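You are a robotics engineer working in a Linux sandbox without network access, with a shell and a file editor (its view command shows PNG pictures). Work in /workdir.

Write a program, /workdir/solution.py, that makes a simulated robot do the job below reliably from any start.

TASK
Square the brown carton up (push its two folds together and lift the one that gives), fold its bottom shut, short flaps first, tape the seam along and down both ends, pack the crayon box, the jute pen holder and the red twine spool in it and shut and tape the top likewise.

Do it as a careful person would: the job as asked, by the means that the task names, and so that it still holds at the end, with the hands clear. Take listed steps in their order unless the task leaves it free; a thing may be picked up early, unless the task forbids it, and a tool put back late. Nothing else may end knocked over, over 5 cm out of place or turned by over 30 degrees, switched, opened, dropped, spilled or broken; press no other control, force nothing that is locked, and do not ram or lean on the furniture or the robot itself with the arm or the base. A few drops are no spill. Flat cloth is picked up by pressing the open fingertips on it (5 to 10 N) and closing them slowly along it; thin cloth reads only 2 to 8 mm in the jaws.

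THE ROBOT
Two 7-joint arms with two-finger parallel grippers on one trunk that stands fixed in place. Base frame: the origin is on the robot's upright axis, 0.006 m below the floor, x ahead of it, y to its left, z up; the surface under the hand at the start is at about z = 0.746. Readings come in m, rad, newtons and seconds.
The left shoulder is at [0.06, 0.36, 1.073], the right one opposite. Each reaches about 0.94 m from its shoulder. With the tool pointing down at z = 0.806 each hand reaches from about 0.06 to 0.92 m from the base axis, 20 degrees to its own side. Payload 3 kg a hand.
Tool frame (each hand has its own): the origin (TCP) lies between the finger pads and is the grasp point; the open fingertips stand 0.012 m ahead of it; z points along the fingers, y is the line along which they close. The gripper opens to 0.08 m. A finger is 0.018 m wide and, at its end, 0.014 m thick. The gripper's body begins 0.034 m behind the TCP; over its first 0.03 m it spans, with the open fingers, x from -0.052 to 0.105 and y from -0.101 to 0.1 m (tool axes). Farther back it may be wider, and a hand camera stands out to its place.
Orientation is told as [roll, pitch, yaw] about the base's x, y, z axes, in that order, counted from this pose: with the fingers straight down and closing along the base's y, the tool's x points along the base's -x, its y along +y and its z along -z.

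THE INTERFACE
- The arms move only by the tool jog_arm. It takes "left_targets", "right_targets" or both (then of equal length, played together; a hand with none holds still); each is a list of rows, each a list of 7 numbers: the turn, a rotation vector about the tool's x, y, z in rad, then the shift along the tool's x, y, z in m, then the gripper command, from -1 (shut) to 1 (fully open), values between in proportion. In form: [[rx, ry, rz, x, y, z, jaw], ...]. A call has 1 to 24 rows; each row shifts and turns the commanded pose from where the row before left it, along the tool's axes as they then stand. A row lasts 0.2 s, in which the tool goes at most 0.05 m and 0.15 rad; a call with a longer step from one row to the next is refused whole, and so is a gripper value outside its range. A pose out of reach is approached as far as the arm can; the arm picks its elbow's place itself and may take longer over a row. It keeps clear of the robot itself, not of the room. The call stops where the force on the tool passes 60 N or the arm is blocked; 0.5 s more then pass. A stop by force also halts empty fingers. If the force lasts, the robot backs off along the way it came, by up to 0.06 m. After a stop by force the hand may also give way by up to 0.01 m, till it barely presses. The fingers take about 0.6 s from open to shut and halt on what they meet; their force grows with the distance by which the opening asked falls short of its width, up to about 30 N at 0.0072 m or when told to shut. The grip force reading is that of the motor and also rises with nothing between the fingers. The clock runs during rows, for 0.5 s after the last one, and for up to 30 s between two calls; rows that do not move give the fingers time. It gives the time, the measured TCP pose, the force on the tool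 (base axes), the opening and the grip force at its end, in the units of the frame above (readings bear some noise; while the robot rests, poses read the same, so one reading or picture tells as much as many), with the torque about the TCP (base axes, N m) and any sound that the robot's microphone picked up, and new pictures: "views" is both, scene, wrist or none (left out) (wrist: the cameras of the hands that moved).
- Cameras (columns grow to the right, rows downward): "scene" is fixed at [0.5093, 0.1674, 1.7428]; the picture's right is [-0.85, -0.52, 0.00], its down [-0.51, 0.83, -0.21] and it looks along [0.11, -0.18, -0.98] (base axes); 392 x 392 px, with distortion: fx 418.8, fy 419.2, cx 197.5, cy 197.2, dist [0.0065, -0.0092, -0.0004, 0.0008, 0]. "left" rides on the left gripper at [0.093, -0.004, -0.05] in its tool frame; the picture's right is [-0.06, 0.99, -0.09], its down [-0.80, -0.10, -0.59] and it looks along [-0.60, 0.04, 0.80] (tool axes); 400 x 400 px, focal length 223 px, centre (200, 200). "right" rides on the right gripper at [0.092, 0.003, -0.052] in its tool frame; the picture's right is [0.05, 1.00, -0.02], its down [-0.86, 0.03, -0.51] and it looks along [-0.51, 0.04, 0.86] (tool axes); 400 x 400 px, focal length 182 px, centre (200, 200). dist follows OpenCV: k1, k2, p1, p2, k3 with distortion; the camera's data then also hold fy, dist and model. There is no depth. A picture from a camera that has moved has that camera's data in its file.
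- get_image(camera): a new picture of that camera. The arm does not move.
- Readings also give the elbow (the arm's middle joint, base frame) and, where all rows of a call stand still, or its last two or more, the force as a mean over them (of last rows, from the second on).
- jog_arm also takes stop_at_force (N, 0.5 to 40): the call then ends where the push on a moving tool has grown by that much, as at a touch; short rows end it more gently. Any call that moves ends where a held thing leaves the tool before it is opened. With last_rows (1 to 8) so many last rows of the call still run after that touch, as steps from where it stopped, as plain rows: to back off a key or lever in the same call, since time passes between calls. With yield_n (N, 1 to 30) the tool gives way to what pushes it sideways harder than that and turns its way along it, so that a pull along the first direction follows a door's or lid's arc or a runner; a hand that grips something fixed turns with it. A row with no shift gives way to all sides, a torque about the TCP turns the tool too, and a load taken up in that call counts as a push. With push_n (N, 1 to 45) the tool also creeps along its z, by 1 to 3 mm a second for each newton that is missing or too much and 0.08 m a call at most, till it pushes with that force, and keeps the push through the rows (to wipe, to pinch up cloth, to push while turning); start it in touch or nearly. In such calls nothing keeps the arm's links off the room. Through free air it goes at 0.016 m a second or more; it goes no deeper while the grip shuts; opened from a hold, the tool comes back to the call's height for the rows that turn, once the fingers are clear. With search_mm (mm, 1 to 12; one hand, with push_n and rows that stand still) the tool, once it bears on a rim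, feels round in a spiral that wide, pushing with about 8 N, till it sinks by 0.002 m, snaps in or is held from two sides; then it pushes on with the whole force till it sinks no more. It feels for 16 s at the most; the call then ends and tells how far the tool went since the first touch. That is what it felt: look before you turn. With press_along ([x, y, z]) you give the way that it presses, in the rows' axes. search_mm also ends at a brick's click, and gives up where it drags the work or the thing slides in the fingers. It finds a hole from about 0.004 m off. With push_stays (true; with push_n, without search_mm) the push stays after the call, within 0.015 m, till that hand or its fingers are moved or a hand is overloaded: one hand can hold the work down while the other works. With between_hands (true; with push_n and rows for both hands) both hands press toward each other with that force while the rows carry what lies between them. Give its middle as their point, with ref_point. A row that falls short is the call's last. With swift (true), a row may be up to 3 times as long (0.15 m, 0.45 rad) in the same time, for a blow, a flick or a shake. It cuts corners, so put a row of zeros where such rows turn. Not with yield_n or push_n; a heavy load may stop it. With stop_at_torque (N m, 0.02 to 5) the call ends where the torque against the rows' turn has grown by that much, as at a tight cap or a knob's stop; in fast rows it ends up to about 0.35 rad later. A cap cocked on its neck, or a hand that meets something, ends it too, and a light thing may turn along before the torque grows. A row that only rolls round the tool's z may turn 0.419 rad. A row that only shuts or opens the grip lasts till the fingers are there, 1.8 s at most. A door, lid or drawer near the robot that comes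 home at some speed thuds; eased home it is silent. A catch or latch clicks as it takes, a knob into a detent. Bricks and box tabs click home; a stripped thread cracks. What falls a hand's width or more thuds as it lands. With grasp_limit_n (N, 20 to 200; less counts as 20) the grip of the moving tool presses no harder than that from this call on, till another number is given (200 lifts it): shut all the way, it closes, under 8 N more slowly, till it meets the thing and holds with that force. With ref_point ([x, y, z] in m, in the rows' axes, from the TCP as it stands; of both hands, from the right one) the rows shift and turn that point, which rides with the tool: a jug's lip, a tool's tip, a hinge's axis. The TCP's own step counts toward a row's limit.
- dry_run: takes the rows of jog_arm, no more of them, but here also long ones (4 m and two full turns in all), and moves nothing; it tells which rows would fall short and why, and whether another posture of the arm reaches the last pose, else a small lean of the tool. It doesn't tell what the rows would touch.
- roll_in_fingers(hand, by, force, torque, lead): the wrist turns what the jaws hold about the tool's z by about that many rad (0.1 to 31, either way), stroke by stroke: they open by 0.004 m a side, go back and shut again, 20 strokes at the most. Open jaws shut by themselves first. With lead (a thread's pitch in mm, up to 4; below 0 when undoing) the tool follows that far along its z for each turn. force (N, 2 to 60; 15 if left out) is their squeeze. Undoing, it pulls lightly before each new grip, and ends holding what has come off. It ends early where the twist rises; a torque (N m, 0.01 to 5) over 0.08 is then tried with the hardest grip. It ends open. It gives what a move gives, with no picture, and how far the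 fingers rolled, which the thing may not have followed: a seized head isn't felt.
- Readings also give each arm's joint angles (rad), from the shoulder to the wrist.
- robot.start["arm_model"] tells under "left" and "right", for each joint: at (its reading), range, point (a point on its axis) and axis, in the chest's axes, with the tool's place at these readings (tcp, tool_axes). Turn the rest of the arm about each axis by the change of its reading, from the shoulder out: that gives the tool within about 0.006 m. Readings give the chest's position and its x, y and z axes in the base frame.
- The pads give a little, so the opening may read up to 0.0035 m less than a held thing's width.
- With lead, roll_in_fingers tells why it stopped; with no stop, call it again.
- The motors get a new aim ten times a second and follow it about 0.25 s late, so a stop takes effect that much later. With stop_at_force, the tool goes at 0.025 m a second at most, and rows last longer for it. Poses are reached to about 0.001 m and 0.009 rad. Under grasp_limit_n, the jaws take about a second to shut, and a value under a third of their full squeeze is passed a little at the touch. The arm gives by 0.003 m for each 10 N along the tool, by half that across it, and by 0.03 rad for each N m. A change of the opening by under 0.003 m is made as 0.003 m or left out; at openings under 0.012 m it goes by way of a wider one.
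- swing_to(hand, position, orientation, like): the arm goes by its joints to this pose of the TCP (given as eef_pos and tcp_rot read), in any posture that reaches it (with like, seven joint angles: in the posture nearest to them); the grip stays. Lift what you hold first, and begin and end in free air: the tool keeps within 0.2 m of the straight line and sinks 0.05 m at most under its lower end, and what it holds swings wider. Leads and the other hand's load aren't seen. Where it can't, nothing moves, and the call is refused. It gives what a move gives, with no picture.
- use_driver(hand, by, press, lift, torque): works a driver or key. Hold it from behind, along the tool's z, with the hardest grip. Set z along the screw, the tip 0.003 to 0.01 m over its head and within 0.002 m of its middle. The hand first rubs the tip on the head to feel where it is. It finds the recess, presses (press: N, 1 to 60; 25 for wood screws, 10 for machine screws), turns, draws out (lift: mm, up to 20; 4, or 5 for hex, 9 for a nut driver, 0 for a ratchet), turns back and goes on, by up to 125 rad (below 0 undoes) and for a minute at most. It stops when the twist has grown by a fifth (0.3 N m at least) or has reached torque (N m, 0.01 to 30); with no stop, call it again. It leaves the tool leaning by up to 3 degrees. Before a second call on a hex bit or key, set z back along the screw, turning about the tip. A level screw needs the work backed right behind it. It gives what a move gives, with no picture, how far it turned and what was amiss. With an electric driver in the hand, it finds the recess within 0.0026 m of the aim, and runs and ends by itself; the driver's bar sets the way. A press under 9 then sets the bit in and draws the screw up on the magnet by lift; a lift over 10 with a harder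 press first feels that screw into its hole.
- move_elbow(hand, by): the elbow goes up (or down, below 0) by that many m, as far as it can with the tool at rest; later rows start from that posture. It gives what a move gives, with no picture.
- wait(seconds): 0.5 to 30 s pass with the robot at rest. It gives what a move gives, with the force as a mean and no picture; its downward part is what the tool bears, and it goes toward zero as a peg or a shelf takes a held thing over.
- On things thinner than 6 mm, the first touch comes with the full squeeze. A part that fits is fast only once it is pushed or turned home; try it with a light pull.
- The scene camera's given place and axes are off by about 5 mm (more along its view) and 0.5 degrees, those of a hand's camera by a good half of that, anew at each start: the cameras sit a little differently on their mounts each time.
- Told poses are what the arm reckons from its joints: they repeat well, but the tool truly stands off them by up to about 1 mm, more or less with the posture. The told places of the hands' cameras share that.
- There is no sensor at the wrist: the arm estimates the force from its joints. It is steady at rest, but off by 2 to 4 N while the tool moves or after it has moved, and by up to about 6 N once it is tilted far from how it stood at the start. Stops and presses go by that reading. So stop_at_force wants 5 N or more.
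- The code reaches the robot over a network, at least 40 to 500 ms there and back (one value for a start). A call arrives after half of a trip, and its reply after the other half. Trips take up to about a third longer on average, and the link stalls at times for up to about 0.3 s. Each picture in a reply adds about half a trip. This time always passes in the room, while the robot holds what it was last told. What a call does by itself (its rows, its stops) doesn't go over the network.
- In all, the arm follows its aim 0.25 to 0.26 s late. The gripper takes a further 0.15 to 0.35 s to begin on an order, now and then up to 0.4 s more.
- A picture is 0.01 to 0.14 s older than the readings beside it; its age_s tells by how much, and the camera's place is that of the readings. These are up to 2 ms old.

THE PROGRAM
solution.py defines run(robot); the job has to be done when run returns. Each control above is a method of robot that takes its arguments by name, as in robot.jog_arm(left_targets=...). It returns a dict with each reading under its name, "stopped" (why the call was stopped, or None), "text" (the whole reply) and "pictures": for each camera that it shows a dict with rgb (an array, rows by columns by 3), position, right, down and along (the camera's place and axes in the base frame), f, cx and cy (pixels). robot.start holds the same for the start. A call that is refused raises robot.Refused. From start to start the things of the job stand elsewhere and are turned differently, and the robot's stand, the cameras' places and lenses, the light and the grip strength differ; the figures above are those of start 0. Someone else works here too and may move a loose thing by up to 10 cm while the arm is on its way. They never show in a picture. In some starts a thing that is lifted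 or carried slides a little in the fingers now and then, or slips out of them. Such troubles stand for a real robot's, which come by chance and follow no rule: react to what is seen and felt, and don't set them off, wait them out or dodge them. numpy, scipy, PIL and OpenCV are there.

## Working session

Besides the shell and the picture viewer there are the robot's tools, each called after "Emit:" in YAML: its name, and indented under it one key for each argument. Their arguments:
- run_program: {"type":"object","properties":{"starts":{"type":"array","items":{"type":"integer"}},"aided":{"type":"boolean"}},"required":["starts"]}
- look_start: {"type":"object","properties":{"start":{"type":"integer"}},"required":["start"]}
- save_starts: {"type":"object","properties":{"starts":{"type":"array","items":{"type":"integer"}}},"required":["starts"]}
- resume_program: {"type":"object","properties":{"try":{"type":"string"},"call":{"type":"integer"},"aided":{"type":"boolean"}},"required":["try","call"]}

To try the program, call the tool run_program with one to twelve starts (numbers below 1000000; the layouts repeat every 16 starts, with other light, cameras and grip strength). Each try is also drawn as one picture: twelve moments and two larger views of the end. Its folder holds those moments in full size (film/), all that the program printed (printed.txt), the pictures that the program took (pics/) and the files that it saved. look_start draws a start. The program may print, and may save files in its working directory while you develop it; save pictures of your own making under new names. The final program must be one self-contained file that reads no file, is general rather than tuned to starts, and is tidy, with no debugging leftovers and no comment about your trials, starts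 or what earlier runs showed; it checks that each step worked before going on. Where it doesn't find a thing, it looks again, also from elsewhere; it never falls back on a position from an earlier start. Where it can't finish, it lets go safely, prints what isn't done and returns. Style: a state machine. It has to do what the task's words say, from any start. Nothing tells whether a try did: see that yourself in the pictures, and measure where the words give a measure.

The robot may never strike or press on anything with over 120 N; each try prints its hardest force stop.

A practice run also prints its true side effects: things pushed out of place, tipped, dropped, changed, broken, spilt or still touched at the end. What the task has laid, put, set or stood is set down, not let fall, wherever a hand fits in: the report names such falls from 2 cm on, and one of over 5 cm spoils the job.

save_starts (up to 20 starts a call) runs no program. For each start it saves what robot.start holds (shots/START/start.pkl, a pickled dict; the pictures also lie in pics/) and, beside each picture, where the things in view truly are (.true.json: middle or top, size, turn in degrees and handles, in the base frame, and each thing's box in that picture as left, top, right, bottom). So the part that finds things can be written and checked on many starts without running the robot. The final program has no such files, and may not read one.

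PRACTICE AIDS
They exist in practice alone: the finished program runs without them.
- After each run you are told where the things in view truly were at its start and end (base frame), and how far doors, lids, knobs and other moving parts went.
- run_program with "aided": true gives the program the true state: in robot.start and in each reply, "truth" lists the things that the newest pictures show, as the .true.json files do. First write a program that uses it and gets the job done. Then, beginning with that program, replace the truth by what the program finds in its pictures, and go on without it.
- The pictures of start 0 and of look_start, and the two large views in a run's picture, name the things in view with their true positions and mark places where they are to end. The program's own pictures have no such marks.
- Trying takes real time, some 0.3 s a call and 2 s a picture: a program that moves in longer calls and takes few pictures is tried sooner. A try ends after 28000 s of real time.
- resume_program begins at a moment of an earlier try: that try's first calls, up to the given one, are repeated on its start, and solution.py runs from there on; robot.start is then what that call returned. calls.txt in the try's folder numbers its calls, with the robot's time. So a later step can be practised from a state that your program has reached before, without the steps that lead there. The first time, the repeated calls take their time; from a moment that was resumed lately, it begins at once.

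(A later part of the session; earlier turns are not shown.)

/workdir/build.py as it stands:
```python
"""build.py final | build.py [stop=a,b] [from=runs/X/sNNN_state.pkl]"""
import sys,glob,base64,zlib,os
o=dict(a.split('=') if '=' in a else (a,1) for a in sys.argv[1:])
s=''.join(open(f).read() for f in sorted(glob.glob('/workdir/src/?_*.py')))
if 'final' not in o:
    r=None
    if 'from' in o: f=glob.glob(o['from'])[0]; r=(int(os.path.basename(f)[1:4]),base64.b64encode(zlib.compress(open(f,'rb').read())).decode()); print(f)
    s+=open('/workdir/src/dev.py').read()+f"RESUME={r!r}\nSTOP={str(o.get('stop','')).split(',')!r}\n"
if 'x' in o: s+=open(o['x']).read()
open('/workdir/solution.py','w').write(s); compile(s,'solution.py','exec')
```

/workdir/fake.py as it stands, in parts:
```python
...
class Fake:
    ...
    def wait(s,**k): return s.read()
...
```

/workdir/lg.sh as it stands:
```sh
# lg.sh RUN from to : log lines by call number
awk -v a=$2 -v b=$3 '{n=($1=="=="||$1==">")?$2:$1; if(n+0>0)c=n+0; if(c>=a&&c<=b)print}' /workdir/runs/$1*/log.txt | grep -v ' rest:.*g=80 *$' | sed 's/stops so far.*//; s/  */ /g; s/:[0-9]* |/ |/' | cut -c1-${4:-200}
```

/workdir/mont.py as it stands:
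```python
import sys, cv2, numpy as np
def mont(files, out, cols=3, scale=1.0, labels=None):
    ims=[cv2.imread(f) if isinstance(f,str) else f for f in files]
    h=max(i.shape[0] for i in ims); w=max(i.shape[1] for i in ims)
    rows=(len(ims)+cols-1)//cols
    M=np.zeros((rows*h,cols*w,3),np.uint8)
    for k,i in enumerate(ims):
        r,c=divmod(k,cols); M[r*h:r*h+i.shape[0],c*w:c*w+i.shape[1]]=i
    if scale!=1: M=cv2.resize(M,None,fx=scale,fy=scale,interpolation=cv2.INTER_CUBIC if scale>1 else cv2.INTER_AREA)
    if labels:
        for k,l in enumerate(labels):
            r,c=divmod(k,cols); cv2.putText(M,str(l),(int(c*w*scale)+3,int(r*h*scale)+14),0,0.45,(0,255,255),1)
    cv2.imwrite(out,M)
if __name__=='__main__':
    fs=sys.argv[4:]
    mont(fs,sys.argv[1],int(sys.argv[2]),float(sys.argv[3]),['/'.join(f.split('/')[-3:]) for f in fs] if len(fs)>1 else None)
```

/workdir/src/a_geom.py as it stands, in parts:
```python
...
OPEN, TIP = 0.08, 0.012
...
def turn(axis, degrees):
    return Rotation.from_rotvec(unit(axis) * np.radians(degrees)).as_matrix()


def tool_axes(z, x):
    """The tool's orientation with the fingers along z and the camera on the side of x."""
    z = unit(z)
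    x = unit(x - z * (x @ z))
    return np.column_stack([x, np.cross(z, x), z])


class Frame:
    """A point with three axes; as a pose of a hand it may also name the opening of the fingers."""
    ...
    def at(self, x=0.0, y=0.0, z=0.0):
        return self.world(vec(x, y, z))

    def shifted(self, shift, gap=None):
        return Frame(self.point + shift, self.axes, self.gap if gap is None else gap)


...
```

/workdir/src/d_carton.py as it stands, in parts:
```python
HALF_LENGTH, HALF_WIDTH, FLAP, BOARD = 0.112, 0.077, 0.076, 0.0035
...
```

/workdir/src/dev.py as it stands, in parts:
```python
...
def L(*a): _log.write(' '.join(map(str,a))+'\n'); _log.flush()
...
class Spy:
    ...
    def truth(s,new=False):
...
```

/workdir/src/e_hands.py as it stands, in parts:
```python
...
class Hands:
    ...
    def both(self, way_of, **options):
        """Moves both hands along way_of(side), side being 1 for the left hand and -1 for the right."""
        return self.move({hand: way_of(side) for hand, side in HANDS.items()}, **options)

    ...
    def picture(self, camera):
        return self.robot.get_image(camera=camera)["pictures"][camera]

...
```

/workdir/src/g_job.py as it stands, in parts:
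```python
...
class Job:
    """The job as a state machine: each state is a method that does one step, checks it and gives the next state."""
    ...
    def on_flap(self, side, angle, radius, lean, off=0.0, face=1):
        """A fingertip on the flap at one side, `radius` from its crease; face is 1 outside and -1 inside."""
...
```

```bash
cd /workdir && ls runs | tail -8; bash lg.sh 051_start22 60 130 230
```

```text
049_start20
050_start20
051_start18
051_start19
051_start21
051_start22
051_start23
051_start24
 > 64 see_flat 570,-37,733/0.3
== 64 square t=125 LW=2
 65 square | l 569,166,746 F=1,0,2 g=40 | r 571,-191,757 F=-1,0,2 g=80 
 66 square | l 570,156,746 e=0,11,1 r=1 F=-2,26,8 g=40 | r 572,-180,777 e=1,-10,0 r=1 F=0,-24,4 g=80 LW=10 wall:572,-110,764/0
 67 square | l 570,148,746 e=1,3,0 r=0 F=0,6,2 g=40 | r 571,-157,847 F=-1,-6,1 g=80 LW=40 wall:572,-87,834/0
 68 square | l 570,147,750 F=0,7,2 g=40 | r 571,-75,900 F=-1,-5,1 g=80 LW=86 wall:571,-5,887/0
 69 square | l 570,154,748 F=0,6,-1 g=40 | r 571,-56,900 e=0,-1,3 r=1 F=-1,-6,7 g=80 LW=93 wall:571,15,887/0
 70 square | l 568,295,998 F=0,1,-1 g=40 LW=94
 72 square | r 570,-81,950 F=-1,-1,0 g=80 LW=70 wall:571,-50,878/0
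 > 77 fitted 0.42 lying 570,-1,733/0.3 (0, 0, 0, 0) skew 16 moved 0,1 err -1,-3
== 77 stand_up t=162 LW=70 carton:571,2,734/-89
 78 roll_over | l 569,143,851 F=3,3,-1 g=29 | r 571,-186,851 F=0,-2,2 g=30 
 79 roll_over | l 570,126,851 e=1,5,0 r=0 F=3,14,1 g=29 | r 572,-126,851 e=1,-5,0 r=0 F=0,-11,3 g=30 LW=89 wall:572,-1,888/0
 81 roll_over | l 615,121,871 e=1,5,-1 r=0 F=4,12,-2 g=29 | r 617,-131,871 e=1,-5,0 r=0 F=1,-9,1 g=30 LW=90 carton:498,-6,869/-90/t89 wall:652,-5,871/0
 82 roll_over | l 614,143,862 F=5,2,-1 g=29 | r 616,-154,862 F=1,-1,0 g=30 carton:497,-6,861/-90/t90 wall:651,-5,861/0
 83 roll_over | l 613,179,1012 F=3,3,-1 g=29 | r 616,-190,1013 F=1,-2,1 g=30 
 > 88 fitted 0.54 across 575,-5,733/0.3 (0, 0, 0, 0) skew 0 moved 0,0 err 1,0
== 88 fold_short t=193 FT=2 LW=90
 89 fold_short | l 584,165,953 F=1,2,0 g=60 | r 585,-176,953 F=0,-1,2 g=60 
 90 fold_short | l 587,106,921 e=3,-8,24 r=3 F=0,-13,43 g=63 | r 588,-116,920 e=3,8,23 r=3 F=0,15,44 g=63 BB=-8 FB=-8 LB=73 RB=74 BT=3 LW=85 carton:500,2,861/-92/t90 wall:653,-16,861/0
 91 fold_short | l 590,108,926 e=6,-21,34 r=13 F=1,1,4 g=60 | r 591,-120,926 e=6,20,33 r=14 F=-1,-4,2 g=73 row 7 (right hand): passed its limit at 62 N (the readings a LB=74 LW=87
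!! fold_short: stopped in row 7 (right hand): the force on the tool passed its limit at 62 N (the readings are from after the stop); the commanded pose is now the measured one
 92 retrace | l 586,109,917 e=2,-5,20 r=1 F=2,-11,43 g=62 | r 587,-119,916 e=2,5,19 r=1 F=-2,8,40 g=62 LB=82 RB=82 FT=4
 94 retrace | l 584,165,951 F=2,2,0 g=60 | r 586,-175,952 F=-1,0,1 g=60 LB=45 RB=45 LW=86
 95 retrace | l 445,146,1130 F=0,1,0 g=80 | r 447,-155,1132 e=0,4,-1 r=1 F=0,0,0 g=80 
 96 let_go | l 445,146,1130 e=0,-2,-2 r=1 F=0,1,0 g=80 
 97 let_go | r 447,-155,1132 e=0,4,-1 r=1 F=0,0,0 g=80 
== 97 recover t=220 BB=-2 FB=-2 LB=45 RB=45 FT=2 LW=86 carton:498,1,861/-92/t90 wall:651,-15,861/0
 > 102 fitted 0.49 across 577,-8,733/-0.9 (45, 45, -3, 0) skew 4 moved 2,-2 err 3,-1
== 102 fold_short t=223 BB=-2 FB=-2 LB=45 RB=45 FT=2 LW=86
 103 fold_short | l 590,163,953 F=1,2,0 g=60 | r 584,-178,953 F=1,-1,1 g=60 
 104 fold_short | l 592,104,921 e=3,-8,24 r=3 F=1,-14,44 g=63 | r 588,-120,920 e=3,7,23 r=3 F=-1,13,43 g=63 BB=-8 FB=-8 LB=74 RB=74 LW=85
 105 fold_short | l 595,106,925 e=6,-21,32 r=13 F=1,0,2 g=60 | r 591,-123,924 e=6,19,31 r=14 F=0,-1,4 g=74 row 7 (right hand): passed its limit at 64 N (the readings a LB=76 RB=76 LW=87 carton:503,0,861/-92/t90 wall:656,-13,861/0
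!! fold_short: stopped in row 7 (right hand): the force on the tool passed its limit at 64 N (the readings are from after the stop); the commanded pose is now the measured one
 106 retrace | l 591,107,916 e=2,-5,19 r=2 F=0,-9,36 g=62 | r 587,-122,916 e=2,5,19 r=1 F=-1,8,36 g=62 LB=83 RB=82 FT=5 carton:498,0,861/-92/t90 wall:651,-13,861/0
 108 retrace | l 590,162,952 F=2,1,0 g=60 | r 584,-177,954 F=0,-1,1 g=60 LB=48 RB=47 LW=86
 109 retrace | l 445,147,1132 F=2,0,1 g=80 | r 447,-156,1133 e=-1,3,0 r=1 F=0,0,1 g=80 
 110 let_go | l 445,146,1132 F=2,0,1 g=80 
 111 let_go | r 447,-156,1133 F=0,0,1 g=80 
== 111 recover t=250 BB=-1 FB=-1 LB=48 RB=47 BT=-1 FT=2 LW=86 carton:501,0,861/-92/t90 wall:654,-16,861/0
 > 116 fitted 0.49 across 580,-8,733/-1.2 (48, 48, -3, 0) skew 3 moved 2,-1 err 2,0
== 116 fold_short t=254 BB=-1 FB=-1 LB=48 RB=47 BT=-1 FT=2 LW=86
 117 fold_short | l 593,162,953 F=2,2,0 g=60 | r 586,-179,953 F=0,-1,0 g=60 
 118 fold_short | l 594,103,920 e=2,-8,23 r=3 F=1,-13,43 g=63 | r 590,-121,920 e=3,7,23 r=3 F=-1,12,42 g=63 BB=-7 FB=-7 LB=75 RB=75
 119 fold_short | l 597,106,925 e=5,-20,33 r=12 F=0,2,5 g=60 | r 592,-124,924 e=5,19,31 r=13 F=0,-4,3 g=73 row 7 (right hand): passed its limit at 63 N (the readings a LB=77 RB=76 LW=87
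!! fold_short: stopped in row 7 (right hand): the force on the tool passed its limit at 63 N (the readings are from after the stop); the commanded pose is now the measured one
 120 retrace | l 595,107,917 e=3,-4,20 r=2 F=1,-7,39 g=62 | r 590,-122,916 e=2,6,19 r=1 F=1,10,39 g=63 LB=82 RB=82 FT=4
 122 retrace | l 594,161,952 F=2,2,1 g=60 | r 586,-178,953 F=1,0,1 g=60 LB=48 RB=48 LW=86
 123 retrace | l 452,146,1132 F=0,0,0 g=80 | r 446,-154,1132 e=-1,5,-1 r=1 F=-2,1,0 g=80 
 124 let_go | l 452,146,1132 F=0,0,0 g=80 
 125 let_go | r 446,-154,1132 e=-1,5,-1 r=1 F=-2,1,-1 g=80 
== 125 recover t=282 BB=-1 FB=-2 LB=48 RB=48 FT=2 LW=86
 > 130 fitted 0.49 across 581,-8,733/-1.4 (48, 48, -3, 0) skew 3 moved 1,1 err 2,0
== 130 fold_short t=286 BB=-1 FB=-2 LB=48 RB=48 FT=2 LW=86
```

```bash
cd /workdir && bash lg.sh 051_start24 0 70 230; cat pv.py
```

```text
== 0 survey t=0 LW=2 carton:493,-445,733/-132 wall:392,-556,742/0 box:751,-341,742/-10 spool:693,-146,753/11 holder:569,-279,765/153
 1 stand_back | l 400,299,1199 F=-1,-2,1 g=80 | r 400,-301,1200 F=-1,1,-1 g=80 
 > 9 find tape gun 0.42 237,-785,730/-35.0
 > 9 find twine spool 0.34 692,-147,730/-38.8
 > 9 find pen holder 0.35 565,-281,730/-38.8
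 > 9 find crayon box 0.28 748,-343,730/-10.6
== 9 feel_table t=10 LW=2
 10 feel_table | r 872,-400,958 e=-73,-11,201 r=0 F=-1,1,-1 g=20 T=0.05 leaflet:720,-707,864/-129
!! feel_table: the right hand fell short
 11 retrace | r 218,-506,1097 e=-1,-1,-3 r=0 F=1,0,-2 g=80 
 12 let_go | l 456,-310,1100 F=0,0,2 g=80 
 13 let_go | r 218,-506,1097 e=-1,-1,-3 r=0 F=1,0,-2 g=80 
== 13 recover t=28 LW=2
== 13 survey t=28 LW=2
 14 stand_back | l 477,280,1134 e=-3,-120,-6 r=17 F=-1,-2,1 g=80 | r 436,-418,1131 e=-44,-18,-9 r=1 F=0,2,-2 g=80 row 17 (left hand): passed its limit at 60 N (the readings a 
!! survey: stopped in row 17 (left hand): the force on the tool passed its limit at 60 N (the readings are from after the stop); the commanded pose is now the measured one
 15 retrace | l 453,-311,1104 e=-3,-1,4 r=0 F=-2,-1,2 g=80 | r 218,-506,1100 F=-1,0,-1 g=80 
 16 let_go | l 453,-311,1104 e=-2,0,3 r=0 F=0,0,1 g=80 
 17 let_go | r 218,-506,1100 F=0,1,-1 g=80 
== 17 recover t=37 LW=2
== 17 survey t=37 LW=2
 18 stand_back | l 358,199,1140 F=-2,0,1 g=80 | r 360,-202,1140 F=0,1,-1 g=80 
 > 26 find tape gun 0.42 237,-784,730/-34.6
 > 26 find twine spool 0.27 694,-147,730/-38.8
 > 26 find pen holder 0.38 567,-278,730/-38.8
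 > 26 find crayon box 0.28 749,-343,730/-10.7
== 26 feel_table t=51 LW=2
 27 feel_table | r 588,-428,1021 e=-361,-75,264 r=0 F=-1,1,-1 g=20 T=-0.02 
!! feel_table: the right hand fell short
 28 retrace | r 424,-472,1055 e=203,33,-45 r=12 F=1,-1,-1 g=20 T=-0.11 row 7 (left hand): passed its limit at 82 N (the readings ar 
 29 let_go | l 430,-325,1111 e=7,6,0 r=2 F=0,0,3 g=80 
 30 let_go | r 427,-468,1055 e=3,4,0 r=3 F=-1,0,-1 g=80 
== 30 recover t=65 LW=2
== 30 survey t=65 LW=2
 31 stand_back | l 400,300,1200 F=1,0,2 g=80 | r 391,-297,1198 e=-9,3,-2 r=3 F=1,1,-2 g=80 
!! survey: the right hand fell short
 32 retrace | l 429,-325,1112 F=-2,0,2 g=80 | r 423,-471,1056 F=0,1,0 g=80 
 33 let_go | l 429,-325,1110 F=-1,-1,2 g=80 
 34 let_go | r 423,-471,1056 F=0,1,-1 g=80 
== 34 recover t=74 LW=2
== 34 survey t=74 LW=2
 35 stand_back | l 472,330,1136 e=-8,-70,-4 r=9 F=0,0,1 g=72 | r 476,-406,1136 e=-4,-6,-4 r=1 F=0,2,-1 g=80 row 19 (left hand): passed its limit at 78 N (the readings a 
!! survey: stopped in row 19 (left hand): the force on the tool passed its limit at 78 N (the readings are from after the stop); the commanded pose is now the measured one
 36 retrace | l 432,-324,1124 e=2,0,13 r=1 F=0,-1,2 g=80 | r 424,-472,1056 F=0,1,-1 g=80 
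 37 let_go | l 432,-324,1124 F=0,-1,2 g=80 
 38 let_go | r 424,-472,1056 F=0,2,-1 g=80 
== 38 recover t=85 LW=2
== 38 survey t=85 LW=2
 39 stand_back | l 361,201,1140 F=-2,0,1 g=80 | r 361,-199,1139 F=0,1,-1 g=80 
 > 47 find tape gun 0.43 238,-785,730/-34.6
 > 47 find twine spool 0.29 693,-147,730/-38.8
 > 47 find pen holder 0.39 567,-277,730/-38.8
 > 47 find crayon box 0.25 750,-342,730/-9.7
== 47 feel_table t=96 LW=2
 48 feel_table | r 876,-380,958 e=-75,-14,201 r=0 F=1,1,-1 g=20 T=-0.17 
!! feel_table: the right hand fell short
 49 retrace | r 232,-501,1100 F=1,1,0 g=80 
 50 let_go | l 464,-299,1100 F=0,0,1 g=80 
 51 let_go | r 232,-501,1100 F=1,0,0 g=80 
== 51 recover t=114 LW=2
== 51 survey t=114 LW=2
 52 stand_back | l 400,300,1200 F=0,-2,2 g=80 | r 400,-301,1200 F=-1,0,-2 g=80 
 > 60 find tape gun 0.42 237,-784,730/-35.0
 > 60 find twine spool 0.29 696,-148,730/-38.8
 > 60 find pen holder 0.33 568,-280,730/-38.8
 > 60 find crayon box 0.26 749,-343,730/-10.7
== 60 feel_table t=128 LW=2
 61 feel_table | r 873,-400,957 e=-72,-11,200 r=0 F=0,1,-2 g=20 T=0.17 
!! feel_table: the right hand fell short
 62 retrace | r 222,-504,1099 F=1,1,-1 g=80 
 63 let_go | l 457,-307,1100 F=-1,-1,1 g=80 
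 64 let_go | r 222,-504,1099 F=1,1,-1 g=80 
!! not done
== end 64 LW=2
"""pv.py RUN call,call,.. [scale] [cols]: montage of the program's pictures -> v/a.png"""
import sys,glob,pickle,cv2,numpy as np
from mont import mont
d=glob.glob(f'/workdir/runs/{sys.argv[1]}*')[0]
ims=[];ls=[]
for c in sys.argv[2].split(','):
    if c[0]=='f': f=glob.glob(f'{d}/film/{int(c[1:]):02d}_*')[0]; im=cv2.imread(f); ims.append(cv2.resize(im,None,fx=400/im.shape[0],fy=400/im.shape[0],interpolation=cv2.INTER_AREA)); ls.append(f[-12:]); continue
    s,cam,p,t,T=pickle.load(open(f'{d}/p{int(c):03d}.pkl','rb')); ims.append(np.ascontiguousarray(np.uint8(p['rgb'])[...,::-1])); ls.append(f'{c} {s} {cam}')
mont(ims,'/workdir/v/a.png',int(sys.argv[4]) if len(sys.argv)>4 else min(3,len(ims)),float(sys.argv[3]) if len(sys.argv)>3 else 1,ls)
```

```bash
cd /workdir && for r in 051_start18 051_start19 051_start21 051_start23; do echo $r; grep -n 'fold_short:' runs/$r/log.txt | sed 's/  */ /g; s/stops so far.*//' | cut -c1-220; done; ls runs/051_start22/film; cat runs/051_start22/calls.txt | sed -n 88,96p | cut -c1-200
```

```text
051_start18
87: 89 fold_short:1062 | l 579,164,959 F=-2,-1,2 g=60 | r 579,-177,958 F=0,0,1 g=60 
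88: 90 fold_short:1062 | l 580,110,904 e=0,-3,2 r=0 F=0,-6,4 g=61 | r 579,-123,905 e=0,3,3 r=0 F=0,6,6 g=61 LB=121 RB=124 wall:646,-14,866/0
89: 91 fold_short:1062 | l 579,124,900 e=0,-4,2 r=0 F=0,-8,2 g=61 | r 580,-137,901 e=0,4,3 r=1 F=0,8,5 g=61 LB=166 RB=172 LW=85
90: 92 fold_short:1062 | l 579,112,1038 F=-1,-1,0 g=60 | r 580,-124,1038 F=0,0,1 g=60 LB=101 RB=102 LW=87
269: 291 fold_short:1062 | l 583,162,884 F=0,-2,1 g=60 | r 583,-179,883 F=1,1,0 g=60 
270: 292 fold_short:1062 | l 583,108,830 e=0,-3,2 r=1 F=0,-8,7 g=61 | r 583,-126,830 e=0,3,2 r=1 F=1,6,5 g=61 LT=123 RT=125
271: 293 fold_short:1062 | l 583,122,826 e=0,-3,2 r=1 F=0,-8,5 g=61 | r 583,-140,826 e=0,3,2 r=1 F=2,6,4 g=60 LT=169 RT=172
272: 294 fold_short:1062 | l 582,110,964 F=-1,-3,0 g=60 | r 582,-127,964 F=1,1,1 g=60 LT=90 RT=92 carton:498,-14,792/91/t90
051_start19
57: 64 fold_short:1062 | l 599,180,959 F=0,0,1 g=60 | r 563,-160,958 F=0,1,1 g=60 
58: 65 fold_short:1062 | l 594,126,904 F=-1,-1,6 g=60 | r 570,-108,906 e=0,2,4 r=0 F=2,4,7 g=60 LB=120 RB=127 LW=87
59: 66 fold_short:1062 | l 595,140,899 e=-1,-3,0 r=0 F=1,-5,0 g=60 | r 567,-121,900 e=0,3,2 r=1 F=0,6,4 g=60 LB=169 RB=172 LW=82 wall:645,-11,866/0
60: 67 fold_short:1062 | l 594,127,1038 F=1,1,0 g=60 | r 570,-108,1039 F=1,3,0 g=60 LB=105 RB=106 LW=87 carton:496,28,866/-101/t90
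238: 265 fold_short:1062 | l 602,177,884 F=2,1,1 g=59 | r 580,-163,884 F=1,4,1 g=60 
239: 266 fold_short:1062 | l 598,124,831 e=0,-2,3 r=0 F=0,-2,8 g=59 | r 583,-110,831 e=1,2,3 r=0 F=-1,4,6 g=60 LT=122 RT=126
240: 267 fold_short:1062 | l 599,137,825 e=0,-4,1 r=0 F=0,-6,3 g=60 | r 582,-124,826 F=1,7,2 g=60 LT=172 RT=172
241: 268 fold_short:1062 | l 598,126,964 F=1,1,1 g=59 | r 583,-110,964 F=0,3,0 g=60 LT=92 RT=93
051_start21
57: 63 fold_short:1062 | l 580,168,964 F=-2,1,0 g=61 | r 578,-174,963 F=-1,-1,1 g=60 
58: 64 fold_short:1062 | l 580,112,911 e=0,-4,3 r=0 F=0,-10,7 g=59 | r 578,-118,909 e=0,4,2 r=0 F=-2,7,3 g=61 LB=119 RB=125 LW=87 wall:645,-12,871/0
59: 65 fold_short:1062 | l 579,128,905 e=0,-3,1 r=0 F=-2,-5,2 g=59 | r 579,-134,907 e=0,4,3 r=1 F=-2,5,6 g=60 LB=167 RB=172 LW=82 carton:493,12,871/-93/t90 wall:644,-18,871/0
60: 66 fold_short:1062 | l 580,115,1044 F=0,-1,-2 g=59 | r 579,-121,1044 F=-2,-1,-1 g=60 LB=102 RB=102 LW=87 carton:492,7,871/-96/t90
263: 290 fold_short:1062 | l 584,164,890 F=0,0,-1 g=61 | r 583,-177,890 F=-1,-2,1 g=60 
264: 291 fold_short:1062 | l 584,109,835 e=0,-4,2 r=0 F=1,-10,5 g=59 | r 584,-122,836 e=0,4,2 r=0 F=-1,6,4 g=60 LT=122 RT=125
265: 292 fold_short:1062 | l 584,124,832 e=0,-4,3 r=0 F=-2,-8,5 g=59 | r 583,-138,831 e=0,3,2 r=1 F=-1,4,3 g=60 LT=171 RT=172
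266: 293 fold_short:1062 | l 583,112,970 F=0,-1,-1 g=59 | r 584,-125,970 F=-2,-1,0 g=60 LT=91 RT=92
051_start23
72: 76 fold_short:1062 | l 570,174,957 F=1,1,0 g=60 | r 547,-166,956 F=1,-2,-1 g=60 
73: 77 fold_short:1062 | l 566,120,903 e=-1,-4,2 r=0 F=0,-5,4 g=61 | r 551,-112,904 e=0,3,3 r=0 F=1,3,7 g=61 LB=121 RB=124 LW=87
74: 78 fold_short:1062 | l 568,135,897 e=-1,-3,1 r=0 F=0,-5,1 g=61 | r 551,-127,900 e=1,3,3 r=0 F=0,5,5 g=61 LB=168 RB=172 LW=82 wall:625,-13,864/0
75: 79 fold_short:1062 | l 568,122,1036 F=0,1,0 g=60 | r 551,-113,1037 F=-1,-1,-1 g=60 LB=94 RB=95 LW=87 carton:475,18,864/-97/t90 wall:626,-8,864/0
264: 287 fold_short:1062 | l 579,176,884 F=1,0,0 g=60 | r 552,-164,883 F=0,-2,-2 g=60 
265: 288 fold_short:1062 | l 575,122,828 e=0,-3,1 r=0 F=0,-6,4 g=61 | r 557,-110,829 e=0,3,2 r=0 F=1,5,3 g=61 LT=122 RT=126 LW=87
266: 289 fold_short:1062 | l 576,137,825 e=0,-3,2 r=1 F=0,-6,3 g=61 | r 556,-125,825 e=0,3,2 r=0 F=0,4,2 g=61 LT=170 RT=172
267: 290 fold_short:1062 | l 575,124,963 F=2,0,0 g=60 | r 557,-113,963 F=0,-1,-3 g=60 LT=90 RT=92
00_0s.png
01_21s.png
02_40s.png
03_66s.png
04_86s.png
05_104s.png
06_125s.png
07_153s.png
08_183s.png
09_235s.png
10_280s.png
11_314s.png
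88 193.7 s get_image
89 197.5 s jog_arm
90 203.9 s jog_arm
91 206.1 s jog_arm
92 207.2 s jog_arm
93 212.9 s jog_arm
94 214.1 s jog_arm
95 217.4 s jog_arm
96 218.5 s jog_arm
```

```bash
cd /workdir && cat > x.py <<'E'
def fold_short(self):
    arc = [(0, 0.055, 40), (15, 0.054, 40), (30, 0.052, 38), (45, 0.05, 35), (60, 0.046, 32), (75, 0.042, 28),
               (90, 0.036, 20), (105, 0.032, 20)]
    self.hands.both(lambda side: [self.on_flap(side, *s) for s in [(0, 0.13, 30, 0.04), (0, 0.055, 40, 0.015)]])
    for k in ([0,1,2],[3],[4],[5],[6],[7]):
        self.hands.both(lambda side: [self.on_flap(side, *arc[i]) for i in k], step=0.006)
        L(self.hands.robot.truth(), self.hands.state['left_wrist_torque'], self.hands.state['right_wrist_torque'])
    for c in ('left','right','scene'): self.hands.picture(c)
    L({k:v for k,v in self.hands.robot.T.items() if 'carton' in k or 'wall' in k})
Job.fold_short=fold_short
E
python3 build.py from=runs/051_start22/s088_fold_short.pkl x=x.py
```

```text
runs/051_start22/s088_fold_short.pkl
```

Emit:
resume_program:
  try: "051_start22"
  call: 88
  aided: true

```text
start 22: the program ran to its end; ended at 209 s after 10 calls; force stops 0; side effects: carton left bottom is still touched; carton right bottom is still touched; picture: runs/052_start22/film.png
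truly, at the start (base frame, m): brown carton middle [0.53, 0.077, 0.734], turned -85.0 degrees; crayon box middle [0.688, 0.298, 0.743], turned 52.0 degrees; brown carton inside top [0.483, 0.073, 0.811], turned -85.0 degrees; jute pen holder middle [0.452, 0.323, 0.766], turned 172.0 degrees; red twine spool middle [0.508, 0.383, 0.753], turned 142.0 degrees; brown carton back bottom flap middle [0.452, -0.08, 0.743], turned to 0.0 degrees (shut 90.0, open 0.0); brown carton back wall middle [0.543, -0.072, 0.743], turned to 178.0 degrees (shut 90.0, open 0.0); brown carton right wall middle [0.546, -0.108, 0.736], turned to 2.0 degrees (shut 90.0, open 0.0); brown carton front bottom flap middle [0.439, 0.069, 0.734], turned to 0.0 degrees (shut 90.0, open 0.0); brown carton back top flap middle [0.634, -0.065, 0.743], turned to 0.0 degrees (shut 90.0, open 0.0); brown carton left bottom flap middle [0.44, 0.105, 0.74], turned to 0.0 degrees (shut 90.0, open 0.0); brown carton left wall middle [0.527, 0.112, 0.74], turned to 2.0 degrees (shut 90.0, open 0.0); brown carton front top flap middle [0.621, 0.085, 0.734], turned to 0.0 degrees (shut 90.0, open 0.0); brown carton left top flap middle [0.614, 0.119, 0.74], turned to 0.0 degrees (shut 90.0, open 0.0); red tape gun middle [0.531, -0.306, 0.761], turned -36.0 degrees; carton leaflet middle [0.878, -0.079, 0.865], turned -98.0 degrees
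truly, at the end (base frame, m): brown carton middle [0.498, 0.001, 0.861], turned -92.0 degrees; brown carton right bottom flap middle [0.575, -0.082, 0.921], turned to 73.5 degrees (shut 90.0, open 0.0); brown carton left bottom flap middle [0.575, 0.069, 0.922], turned to 72.6 degrees (shut 90.0, open 0.0); brown carton left wall middle [0.579, 0.105, 0.861], turned to 86.2 degrees (shut 90.0, open 0.0); brown carton right wall middle [0.572, -0.118, 0.861], turned to 86.2 degrees (shut 90.0, open 0.0); brown carton back bottom flap middle [0.655, -0.014, 0.952], turned to -4.7 degrees (shut 90.0, open 0.0); brown carton back wall middle [0.651, -0.014, 0.861], turned to 93.8 degrees (shut 90.0, open 0.0); brown carton front bottom flap middle [0.496, 0.001, 0.952], turned to -4.3 degrees (shut 90.0, open 0.0); brown carton left top flap middle [0.579, 0.105, 0.774], turned to 0.0 degrees (shut 90.0, open 0.0); brown carton right top flap middle [0.571, -0.118, 0.774], turned to -0.0 degrees (shut 90.0, open 0.0); brown carton front top flap middle [0.499, 0.001, 0.77], turned to 0.3 degrees (shut 90.0, open 0.0); carton leaflet middle [0.878, -0.079, 0.865], turned -98.0 degrees; red tape gun middle [0.514, -0.366, 0.761], turned -50.0 degrees
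truly, parts that move: brown carton back bottom flap turns from 90 (shut) to 0 (open) degrees: 0 at the start, -4.7 to 0 on the way, -4.7 at the end; brown carton back wall turns from 90 (shut) to 0 (open) degrees: 178 at the start, 86.1 to 178 on the way, 93.8 at the end; brown carton right wall turns from 90 (shut) to 0 (open) degrees: 2 at the start, 2 to 93.9 on the way, 86.2 at the end; brown carton front bottom flap turns from 90 (shut) to 0 (open) degrees: 0 at the start, -4.3 to 0.2 on the way, -4.3 at the end; brown carton back top flap turns from 90 (shut) to 0 (open) degrees: 0 at the start, -0.1 to 1.3 on the way, 1.3 at the end; brown carton left bottom flap turns from 90 (shut) to 0 (open) degrees: 0 at the start, 0 to 72.6 on the way, 72.6 at the end; brown carton left wall turns from 90 (shut) to 0 (open) degrees: 2 at the start, 2 to 93.9 on the way, 86.2 at the end; brown carton front top flap turns from 90 (shut) to 0 (open) degrees: 0 at the start, 0 to 1.6 on the way, 0.3 at the end
```

```bash
cd /workdir && cut -c1-260 runs/052*/log.txt | sed 's/  */ /g' | head -20; python3 pv.py 052 96,97,98 1.5
```

```text
== 88 fold_short t=194 FT=2 LW=90 carton:497,-6,861/-90/t90 wall:651,-5,861/0 gun:514,-366,761/-50 box:663,391,743/60 spool:508,383,753/142 holder:452,323,766/172
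 89 fold_short:1378 | l 584,165,952 F=1,1,0 g=60 | r 586,-176,954 F=-1,-1,2 g=60 
 90 fold_short:1380 | l 584,121,948 F=1,5,1 g=60 | r 585,-132,948 F=1,-6,2 g=60 LB=26 RB=28 LW=86 carton:498,1,861/-91/t90 wall:651,-14,861/0
LB=26 RB=28 FT=1 LW=86 [-0.33, 0.2, -0.23] [0.46, 0.07, -0.05]
 91 fold_short:1380 | l 584,109,941 F=0,4,6 g=60 | r 586,-120,941 F=2,-4,4 g=60 LB=42 RB=43
LB=42 RB=43 BT=1 FT=1 LW=86 [-0.46, 0.39, -0.21] [0.54, 0.14, -0.18]
 92 fold_short:1380 | l 584,102,931 e=0,-1,3 r=1 F=-1,1,8 g=60 | r 586,-114,931 e=1,0,3 r=1 F=0,1,8 g=60 LB=56 RB=56
BB=-1 FB=-1 LB=56 RB=56 BT=1 FT=1 LW=86 [-0.24, 0.33, -0.17] [0.44, -0.01, -0.04]
 93 fold_short:1380 | l 585,101,927 e=1,-2,6 r=1 F=0,-1,12 g=60 | r 586,-112,926 e=1,1,6 r=1 F=-1,1,11 g=60 BB=-3 LB=65 RB=65
BB=-3 FB=-2 LB=65 RB=65 BT=1 LW=86 [-0.47, 0.29, -0.1] [0.49, 0.01, -0.05]
 94 fold_short:1380 | l 586,104,925 e=1,-3,10 r=1 F=1,-5,16 g=61 | r 586,-114,925 e=1,3,9 r=1 F=-2,4,17 g=61 BB=-4 FB=-4 LB=70 RB=70
BB=-4 FB=-4 LB=70 RB=70 BT=1 LW=86 [-0.58, 0.44, 0.03] [0.79, 0.12, -0.09]
 95 fold_short:1380 | l 586,106,923 e=1,-5,14 r=2 F=1,-6,24 g=61 | r 587,-116,922 e=1,5,13 r=2 F=-2,6,23 g=62 BB=-5 LB=72 RB=73
BB=-5 FB=-4 LB=72 RB=73 BT=1 LW=86 [-0.78, 0.69, 0.02] [0.92, 0.22, -0.12]
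{'brown carton': {'name': 'brown carton', 'centre': [0.498, 0.001, 0.861], 'size': [0.22, 0.106, 0.004], 'yaw': -92.0, 'tilt': 90, 'foot_top_z': [0.808, 0.914]}, 'left wall': {'name': 'brown carton left wall', 'centre': [0.579, 0.105, 0.861], 'moves': 'turns',
!! not done
== end 98 BB=-5 FB=-4 LB=72 RB=73 BT=1 LW=86 leaflet:878,-79,865/-98
```

View /workdir/v/a.png

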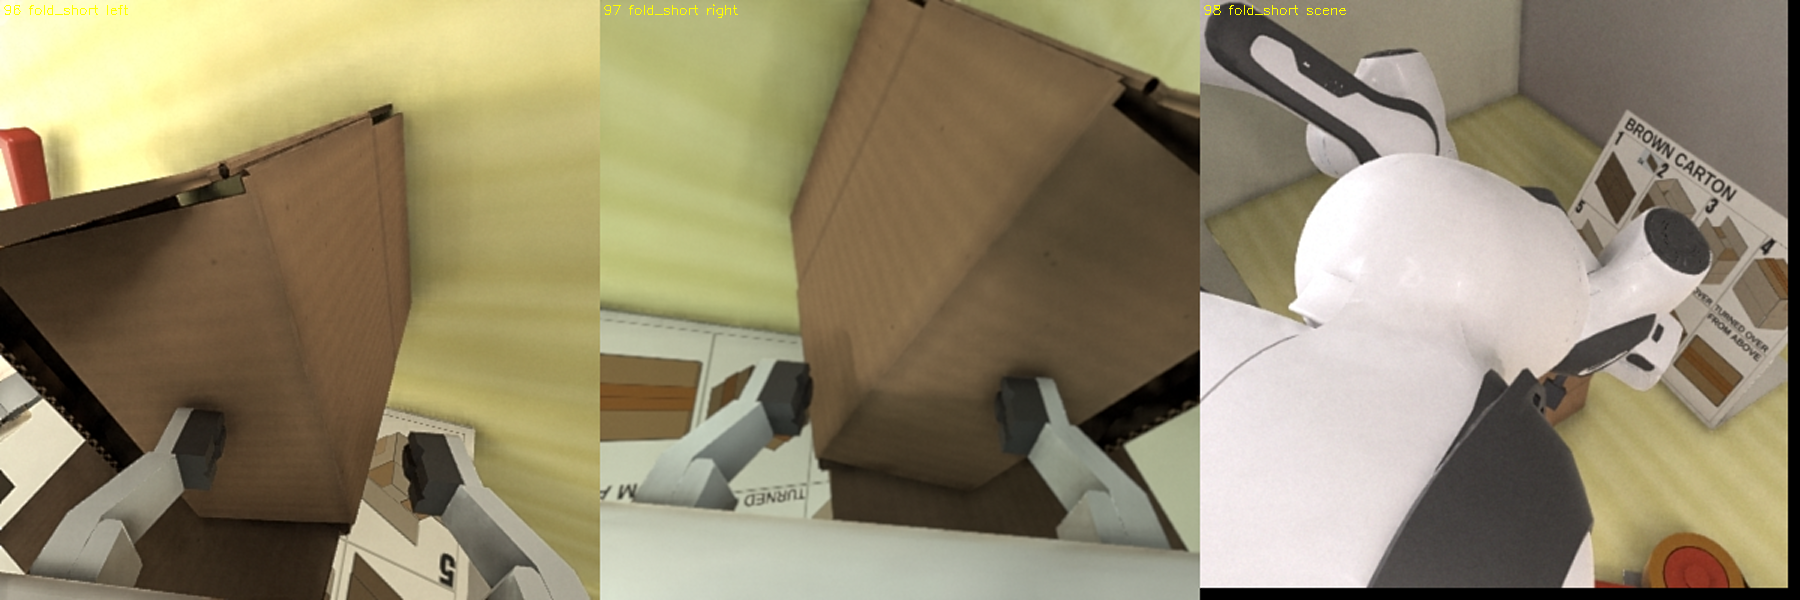

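```bash
cd /workdir && grep -h -E '^== [0-9]+ (stand_up|fold_short|turn_along)' runs/051*/log.txt runs/049*/log.txt| cut -c1-90; cat > x.py <<'E'
def stand_up(self):
    place=self.carton.place; start=place.at(z=0.118); half=HALF_LENGTH; R=self.hands.robot
    def sq(side,reach,t=0):
        axes=turn(place.ahead,-t)@tool_axes(-side*place.left,-place.ahead)
        return Frame(start+side*place.left*reach-axes@(0,0,TIP),axes,0.03)
    lw=lambda tag:L(tag,R.T['left wall']['now'])
    self.hands.both(lambda s:[Frame(start+0.16*Z+s*(half+.11)*place.left,tool_axes(-Z,-place.ahead),.03),sq(s,half+.06).shifted(.07*Z),sq(s,half+.06)])
    for t,w in ((0,0.5),(0,15),(10,0.5),(10,15)):
        self.hands.both(lambda s:[sq(s,half-.003,t)],step=.005); lw('held')
        R.wait(seconds=w)
        self.hands.both(lambda s:[sq(s,half+.06,t)],step=.005); lw(f'released {t} {w}')
        R.wait(seconds=10); self.hands.both(lambda s:[sq(s,half+.06,t)],step=.005); lw('later')
Job.stand_up=stand_up
E
python3 build.py from=runs/051_start22/s077_stand_up.pkl x=x.py
```

```text
== 77 stand_up t=142 LW=73 carton:575,-19,739/-90
== 88 fold_short t=169 FT=2 LW=87
== 97 turn_along t=191 BB=-1 FB=-1 LB=101 RB=102 LW=87 carton:493,1,866/-94/t90 wall:645,-
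== 290 fold_short t=590 BB=90 FB=90 LB=90 RB=90 LW=87
== 299 turn_along t=612 BB=90 FB=90 LB=90 RB=90 LT=90 RT=92 LW=87 box:574,-7,753/2 spool:6
== 52 stand_up t=118 LW=70 carton:586,16,739/-95
== 63 fold_short t=149 FT=1 LW=84
== 72 turn_along t=173 BB=-1 FB=-1 LB=105 RB=106 FT=1 LW=87 wall:646,-9,866/0
== 264 fold_short t=647 BB=90 FB=90 LB=90 RB=90 BT=2 LW=87
== 273 turn_along t=672 BB=90 FB=90 LB=90 RB=90 LT=92 RT=93 LW=87
== 51 stand_up t=107 LW=73 carton:578,-17,744/-91
== 62 fold_short t=135 LW=85
== 71 turn_along t=159 BB=-1 FB=-1 LB=102 RB=102 LW=87 wall:644,-15,871/0
== 289 fold_short t=640 BB=90 FB=90 LB=90 RB=90 LW=87
== 298 turn_along t=660 BB=90 FB=90 LB=90 RB=90 LT=91 RT=92 LW=87 carton:497,-11,797/91/t9
== 77 stand_up t=162 LW=70 carton:571,2,734/-89
== 88 fold_short t=193 FT=2 LW=90
== 102 fold_short t=223 BB=-2 FB=-2 LB=45 RB=45 FT=2 LW=86
== 116 fold_short t=254 BB=-1 FB=-1 LB=48 RB=47 BT=-1 FT=2 LW=86
== 130 fold_short t=286 BB=-1 FB=-2 LB=48 RB=48 FT=2 LW=86
== 64 stand_up t=125 LW=73 carton:553,-7,737/-95
== 75 fold_short t=153 LW=84
== 84 turn_along t=175 BB=-2 FB=-2 LB=94 RB=95 LW=87
== 286 fold_short t=590 BB=90 FB=90 LB=90 RB=90 LW=88
== 295 turn_along t=610 BB=90 FB=90 LB=90 RB=90 LT=90 RT=92 LW=87 carton:478,9,790/86/t90
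== 85 stand_up t=157 LW=72
== 96 fold_short t=183 FT=1 LW=90
== 105 turn_along t=202 LB=104 RB=104 FT=1 LW=87
== 291 fold_short t=571 BB=90 FB=90 LB=90 RB=90 LW=87
== 300 turn_along t=589 BB=90 FB=90 LB=90 RB=90 LT=90 RT=91 LW=87
== 71 stand_up t=136 LW=73 carton:576,-21,739/-90
== 82 fold_short t=164 LW=87
== 91 turn_along t=185 BB=-1 FB=-1 LB=100 RB=101 LW=87 wall:646,-14,866/0
== 50 stand_up t=118 LW=73 carton:585,11,739/-96
== 61 fold_short t=151 FT=1 LW=86
== 70 turn_along t=176 BB=-1 FB=-1 LB=103 RB=103 FT=1 LW=87 carton:500,22,866/-101/t90 wal
== 49 stand_up t=90 LW=73 carton:586,-11,732/-95
== 60 fold_short t=117 FT=1 LW=86
== 69 turn_along t=138 BB=-1 FB=-1 LB=97 RB=98 LW=87
== 237 fold_short t=481 BB=90 FB=90 LB=90 RB=90 LW=87
== 246 turn_along t=502 BB=90 FB=90 LB=90 RB=90 LT=90 RT=91 LW=87 wall:661,-7,785/0 box:57
runs/051_start22/s077_stand_up.pkl
```

Emit:
resume_program:
  try: "051_start22"
  call: 77
  aided: true

```text
start 22: the program ran to its end; ended at 280 s after 21 calls; force stops 0; side effects: carton right is still touched; picture: runs/053_start22/film.png
truly, at the start (base frame, m): brown carton middle [0.53, 0.077, 0.734], turned -85.0 degrees; crayon box middle [0.688, 0.298, 0.743], turned 52.0 degrees; brown carton inside top [0.483, 0.073, 0.811], turned -85.0 degrees; jute pen holder middle [0.452, 0.323, 0.766], turned 172.0 degrees; red twine spool middle [0.508, 0.383, 0.753], turned 142.0 degrees; brown carton back bottom flap middle [0.452, -0.08, 0.743], turned to 0.0 degrees (shut 90.0, open 0.0); brown carton back wall middle [0.543, -0.072, 0.743], turned to 178.0 degrees (shut 90.0, open 0.0); brown carton right wall middle [0.546, -0.108, 0.736], turned to 2.0 degrees (shut 90.0, open 0.0); brown carton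 front bottom flap middle [0.439, 0.069, 0.734], turned to 0.0 degrees (shut 90.0, open 0.0); brown carton back top flap middle [0.634, -0.065, 0.743], turned to 0.0 degrees (shut 90.0, open 0.0); brown carton left bottom flap middle [0.44, 0.105, 0.74], turned to 0.0 degrees (shut 90.0, open 0.0); brown carton left wall middle [0.527, 0.112, 0.74], turned to 2.0 degrees (shut 90.0, open 0.0); brown carton front top flap middle [0.621, 0.085, 0.734], turned to 0.0 degrees (shut 90.0, open 0.0); brown carton left top flap middle [0.614, 0.119, 0.74], turned to 0.0 degrees (shut 90.0, open 0.0); red tape gun middle [0.531, -0.306, 0.761], turned -36.0 degrees; carton leaflet middle [0.878, -0.079, 0.865], turned -98.0 degrees
truly, at the end (base frame, m): brown carton middle [0.573, -0.015, 0.734], turned -90.0 degrees; crayon box middle [0.663, 0.391, 0.743], turned 60.0 degrees; jute pen holder middle [0.452, 0.323, 0.766], turned 172.0 degrees; red twine spool middle [0.508, 0.383, 0.753], turned 142.0 degrees; brown carton right wall middle [0.574, -0.147, 0.808], turned to 74.9 degrees (shut 90.0, open 0.0); brown carton right bottom flap middle [0.487, -0.147, 0.808], turned to -0.0 degrees (shut 90.0, open 0.0); brown carton right top flap middle [0.661, -0.146, 0.808], turned to -0.0 degrees (shut 90.0, open 0.0); brown carton left wall middle [0.573, 0.077, 0.809], turned to 74.9 degrees (shut 90.0, open 0.0); brown carton back wall middle [0.574, -0.054, 0.882], turned to 105.1 degrees (shut 90.0, open 0.0); brown carton left bottom flap middle [0.486, 0.077, 0.809], turned to 0.0 degrees (shut 90.0, open 0.0); brown carton left top flap middle [0.66, 0.077, 0.809], turned to 0.0 degrees (shut 90.0, open 0.0); brown carton back bottom flap middle [0.482, -0.055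, 0.882], turned to 0.0 degrees (shut 90.0, open 0.0); brown carton back top flap middle [0.665, -0.054, 0.882], turned to 0.0 degrees (shut 90.0, open 0.0); brown carton front bottom flap middle [0.482, -0.016, 0.734], turned to 0.2 degrees (shut 90.0, open 0.0); brown carton front top flap middle [0.665, -0.015, 0.734], turned to 0.1 degrees (shut 90.0, open 0.0); carton leaflet middle [0.878, -0.079, 0.865], turned -98.0 degrees
truly, parts that move: brown carton back bottom flap turns from 90 (shut) to 0 (open) degrees: 0 at the start, 0 to 0 on the way, 0 at the end; brown carton back wall turns from 90 (shut) to 0 (open) degrees: 178 at the start, 80 to 178 on the way, 105.1 at the end; brown carton right wall turns from 90 (shut) to 0 (open) degrees: 2 at the start, 2 to 100 on the way, 74.9 at the end; brown carton front bottom flap turns from 90 (shut) to 0 (open) degrees: 0 at the start, 0 to 0.2 on the way, 0.2 at the end; brown carton back top flap turns from 90 (shut) to 0 (open) degrees: 0 at the start, 0 to 0 on the way, 0 at the end; brown carton left bottom flap turns from 90 (shut) to 0 (open) degrees: 0 at the start, 0 to 0 on the way, 0 at the end; brown carton left wall turns from 90 (shut) to 0 (open) degrees: 2 at the start, 2 to 100 on the way, 74.9 at the end; brown carton front top flap turns from 90 (shut) to 0 (open) degrees: 0 at the start, 0 to 0.1 on the way, 0.1 at the end
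```

```bash
cd /workdir && cut -c1-200 runs/053*/log.txt | sed 's/  */ /g'
```

```text
== 77 stand_up t=163 LW=70 carton:571,2,734/-89 wall:571,-50,878/0 gun:514,-366,761/-50 box:663,391,743/60 spool:508,383,753/142 holder:452,323,766/172
 78 stand_up:1381 | l 570,183,851 F=5,2,-2 g=29 | r 572,-185,851 F=0,-2,2 g=30 
 79 stand_up:1383 | l 570,126,851 e=1,6,0 r=0 F=3,14,0 g=29 | r 572,-126,851 e=1,-4,0 r=0 F=0,-10,1 g=30 LW=89 wall:572,0,888/0
held 89.2
 81 stand_up:1385 | l 569,183,851 F=4,3,0 g=29 | r 571,-184,851 F=1,-2,2 g=30 LW=70 wall:572,-50,878/0
released 0 0.5 69.8
 83 stand_up:1386 | l 569,183,850 F=4,2,0 g=29 | r 571,-184,851 F=1,-2,2 g=30 
later 69.8
 84 stand_up:1383 | l 570,126,851 e=1,5,0 r=0 F=2,14,0 g=29 | r 572,-126,851 e=1,-5,0 r=0 F=-1,-11,3 g=30 LW=90 wall:573,0,888/0
held 89.7
 86 stand_up:1385 | l 569,183,851 F=4,2,0 g=29 | r 571,-184,851 F=0,-2,1 g=30 LW=70 wall:573,-52,878/0
released 0 15 69.8
 88 stand_up:1386 | l 569,183,851 F=4,2,0 g=29 | r 571,-184,851 F=0,-2,1 g=30 
later 69.8
 89 stand_up:1383 | l 570,125,848 e=1,5,-1 r=0 F=4,12,-2 g=29 | r 572,-126,852 e=1,-5,0 r=0 F=0,-10,0 g=30 LW=100 carton:574,-21,735/-90 wall:574,5,886/0
held 100.0
 91 stand_up:1385 | l 570,183,849 F=4,2,-1 g=29 | r 571,-185,854 F=0,-2,1 g=30 LW=74 carton:573,-13,734/-90 wall:573,-55,882/0
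released 10 0.5 73.9
 93 stand_up:1386 | l 569,183,848 F=4,2,-1 g=29 | r 571,-185,854 F=0,-2,0 g=30 
later 73.9
 94 stand_up:1383 | l 570,125,848 e=1,5,-1 r=0 F=5,13,-2 g=29 | r 571,-126,853 e=1,-5,0 r=0 F=0,-11,1 g=30 LW=100 carton:575,-20,735/-90 wall:574,5,886/0
held 99.8
 96 stand_up:1385 | l 570,183,848 F=4,2,-2 g=29 | r 571,-185,853 F=0,-2,1 g=30 LW=75 carton:573,-15,734/-90 wall:574,-54,882/0
released 10 15 74.8
 98 stand_up:1386 | l 570,183,848 F=4,2,-2 g=29 | r 571,-184,853 F=0,-2,2 g=30 
later 74.9
!! not done
== end 98 LW=75
```

```bash
cd /workdir && grep -h -B1 -E '^== [0-9]+ (fold_short)' runs/051*/log.txt runs/049*/log.txt| grep -v '^--' | cut -c1-90 | paste - - | awk '{$1=$1};1' | sed 's/fitted//; s/across [^ ]*//' | cut -c1-170; cat > x.py <<'E'
def fold_short(self):
    arc = [(0, 0.055, 40), (15, 0.054, 40), (30, 0.052, 38), (45, 0.05, 35), (60, 0.046, 32), (75, 0.042, 28),
               (90, 0.036, 20), (105, 0.032, 20), (120, 0.03, 20), (135, 0.03, 20)]
    p=self.carton.place
    self.hands.both(lambda side: [self.on_flap(side, *s) for s in [(0, 0.13, 30, 0.04), (0, 0.055, 40, 0.015)]])
    for k in ([0,1,2],[3],[4],[5],[6],[7],[8],[9]):
        self.hands.both(lambda side: [self.on_flap(side, *arc[i]).shifted(np.interp(arc[i][0],(15,50,105,135),(0,-.015,.015,0))*p.left) for i in k], step=0.006)
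        L(self.hands.robot.truth())
Job.fold_short=fold_short
E
python3 build.py from=runs/051_start22/s088_fold_short.pkl x=x.py
```

```text
> 88  0.54  (0, 3, 0, 3) skew 1 moved -6,-2 err -1,-3 == 88 fold_short t=169 FT=2 LW=87
> 290  0.52  (0, 3, 0, 3) skew -3 moved -2,-4 err -1,-2 == 290 fold_short t=590 BB=90 FB=90 LB=90 RB=90 LW=87
> 63  0.47  (-3, 3, 0, 3) skew 2 moved -8,0 err -2,-5 == 63 fold_short t=149 FT=1 LW=84
> 264  0.50  (3, 0, 0, 3) skew -3 moved 1,-2 err 1,0 == 264 fold_short t=647 BB=90 FB=90 LB=90 RB=90 BT=2 LW=87
> 62  0.54  (0, 3, 0, 0) skew 3 moved -6,2 err 0,-3 == 62 fold_short t=135 LW=85
> 289  0.56  (0, 0, 0, 0) skew -3 moved -1,-2 err -1,-1 == 289 fold_short t=640 BB=90 FB=90 LB=90 RB=90 LW=87
> 88  0.54  (0, 0, 0, 0) skew 0 moved 0,0 err 1,0 == 88 fold_short t=193 FT=2 LW=90
> 102  0.49  (45, 45, -3, 0) skew 4 moved 2,-2 err 3,-1 == 102 fold_short t=223 BB=-2 FB=-2 LB=45 RB=45 FT=2 LW=86
> 116  0.49  (48, 48, -3, 0) skew 3 moved 2,-1 err 2,0 == 116 fold_short t=254 BB=-1 FB=-1 LB=48 RB=47 BT=-1 FT=2 LW=86
> 130  0.49  (48, 48, -3, 0) skew 3 moved 1,1 err 2,0 == 130 fold_short t=286 BB=-1 FB=-2 LB=48 RB=48 FT=2 LW=86
> 75  0.47  (-3, 3, 3, 0) skew 3 moved -6,0 err -2,-4 == 75 fold_short t=153 LW=84
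> 286  0.51  (0, 0, 0, 3) skew -3 moved 1,2 err 2,-1 == 286 fold_short t=590 BB=90 FB=90 LB=90 RB=90 LW=88
> 96  0.57  (3, 0, 0, 3) skew 0 moved -1,1 err 0,1 == 96 fold_short t=183 FT=1 LW=90
> 291  0.55  (0, 0, 0, 0) skew -3 moved -2,-1 err -1,0 == 291 fold_short t=571 BB=90 FB=90 LB=90 RB=90 LW=87
> 82  0.55  (0, 3, 0, 3) skew 2 moved -5,1 err 0,-3 == 82 fold_short t=164 LW=87
> 61  0.54  (0, 3, 0, 3) skew 3 moved -4,1 err 1,-1 == 61 fold_short t=151 FT=1 LW=86
> 60  0.51  (-3, 6, 0, 3) skew 2 moved -6,0 err -1,-5 == 60 fold_short t=117 FT=1 LW=86
> 237  0.45  (0, 3, 0, 3) skew -2 moved -1,-4 err -1,-2 == 237 fold_short t=481 BB=90 FB=90 LB=90 RB=90 LW=87
runs/051_start22/s088_fold_short.pkl
```

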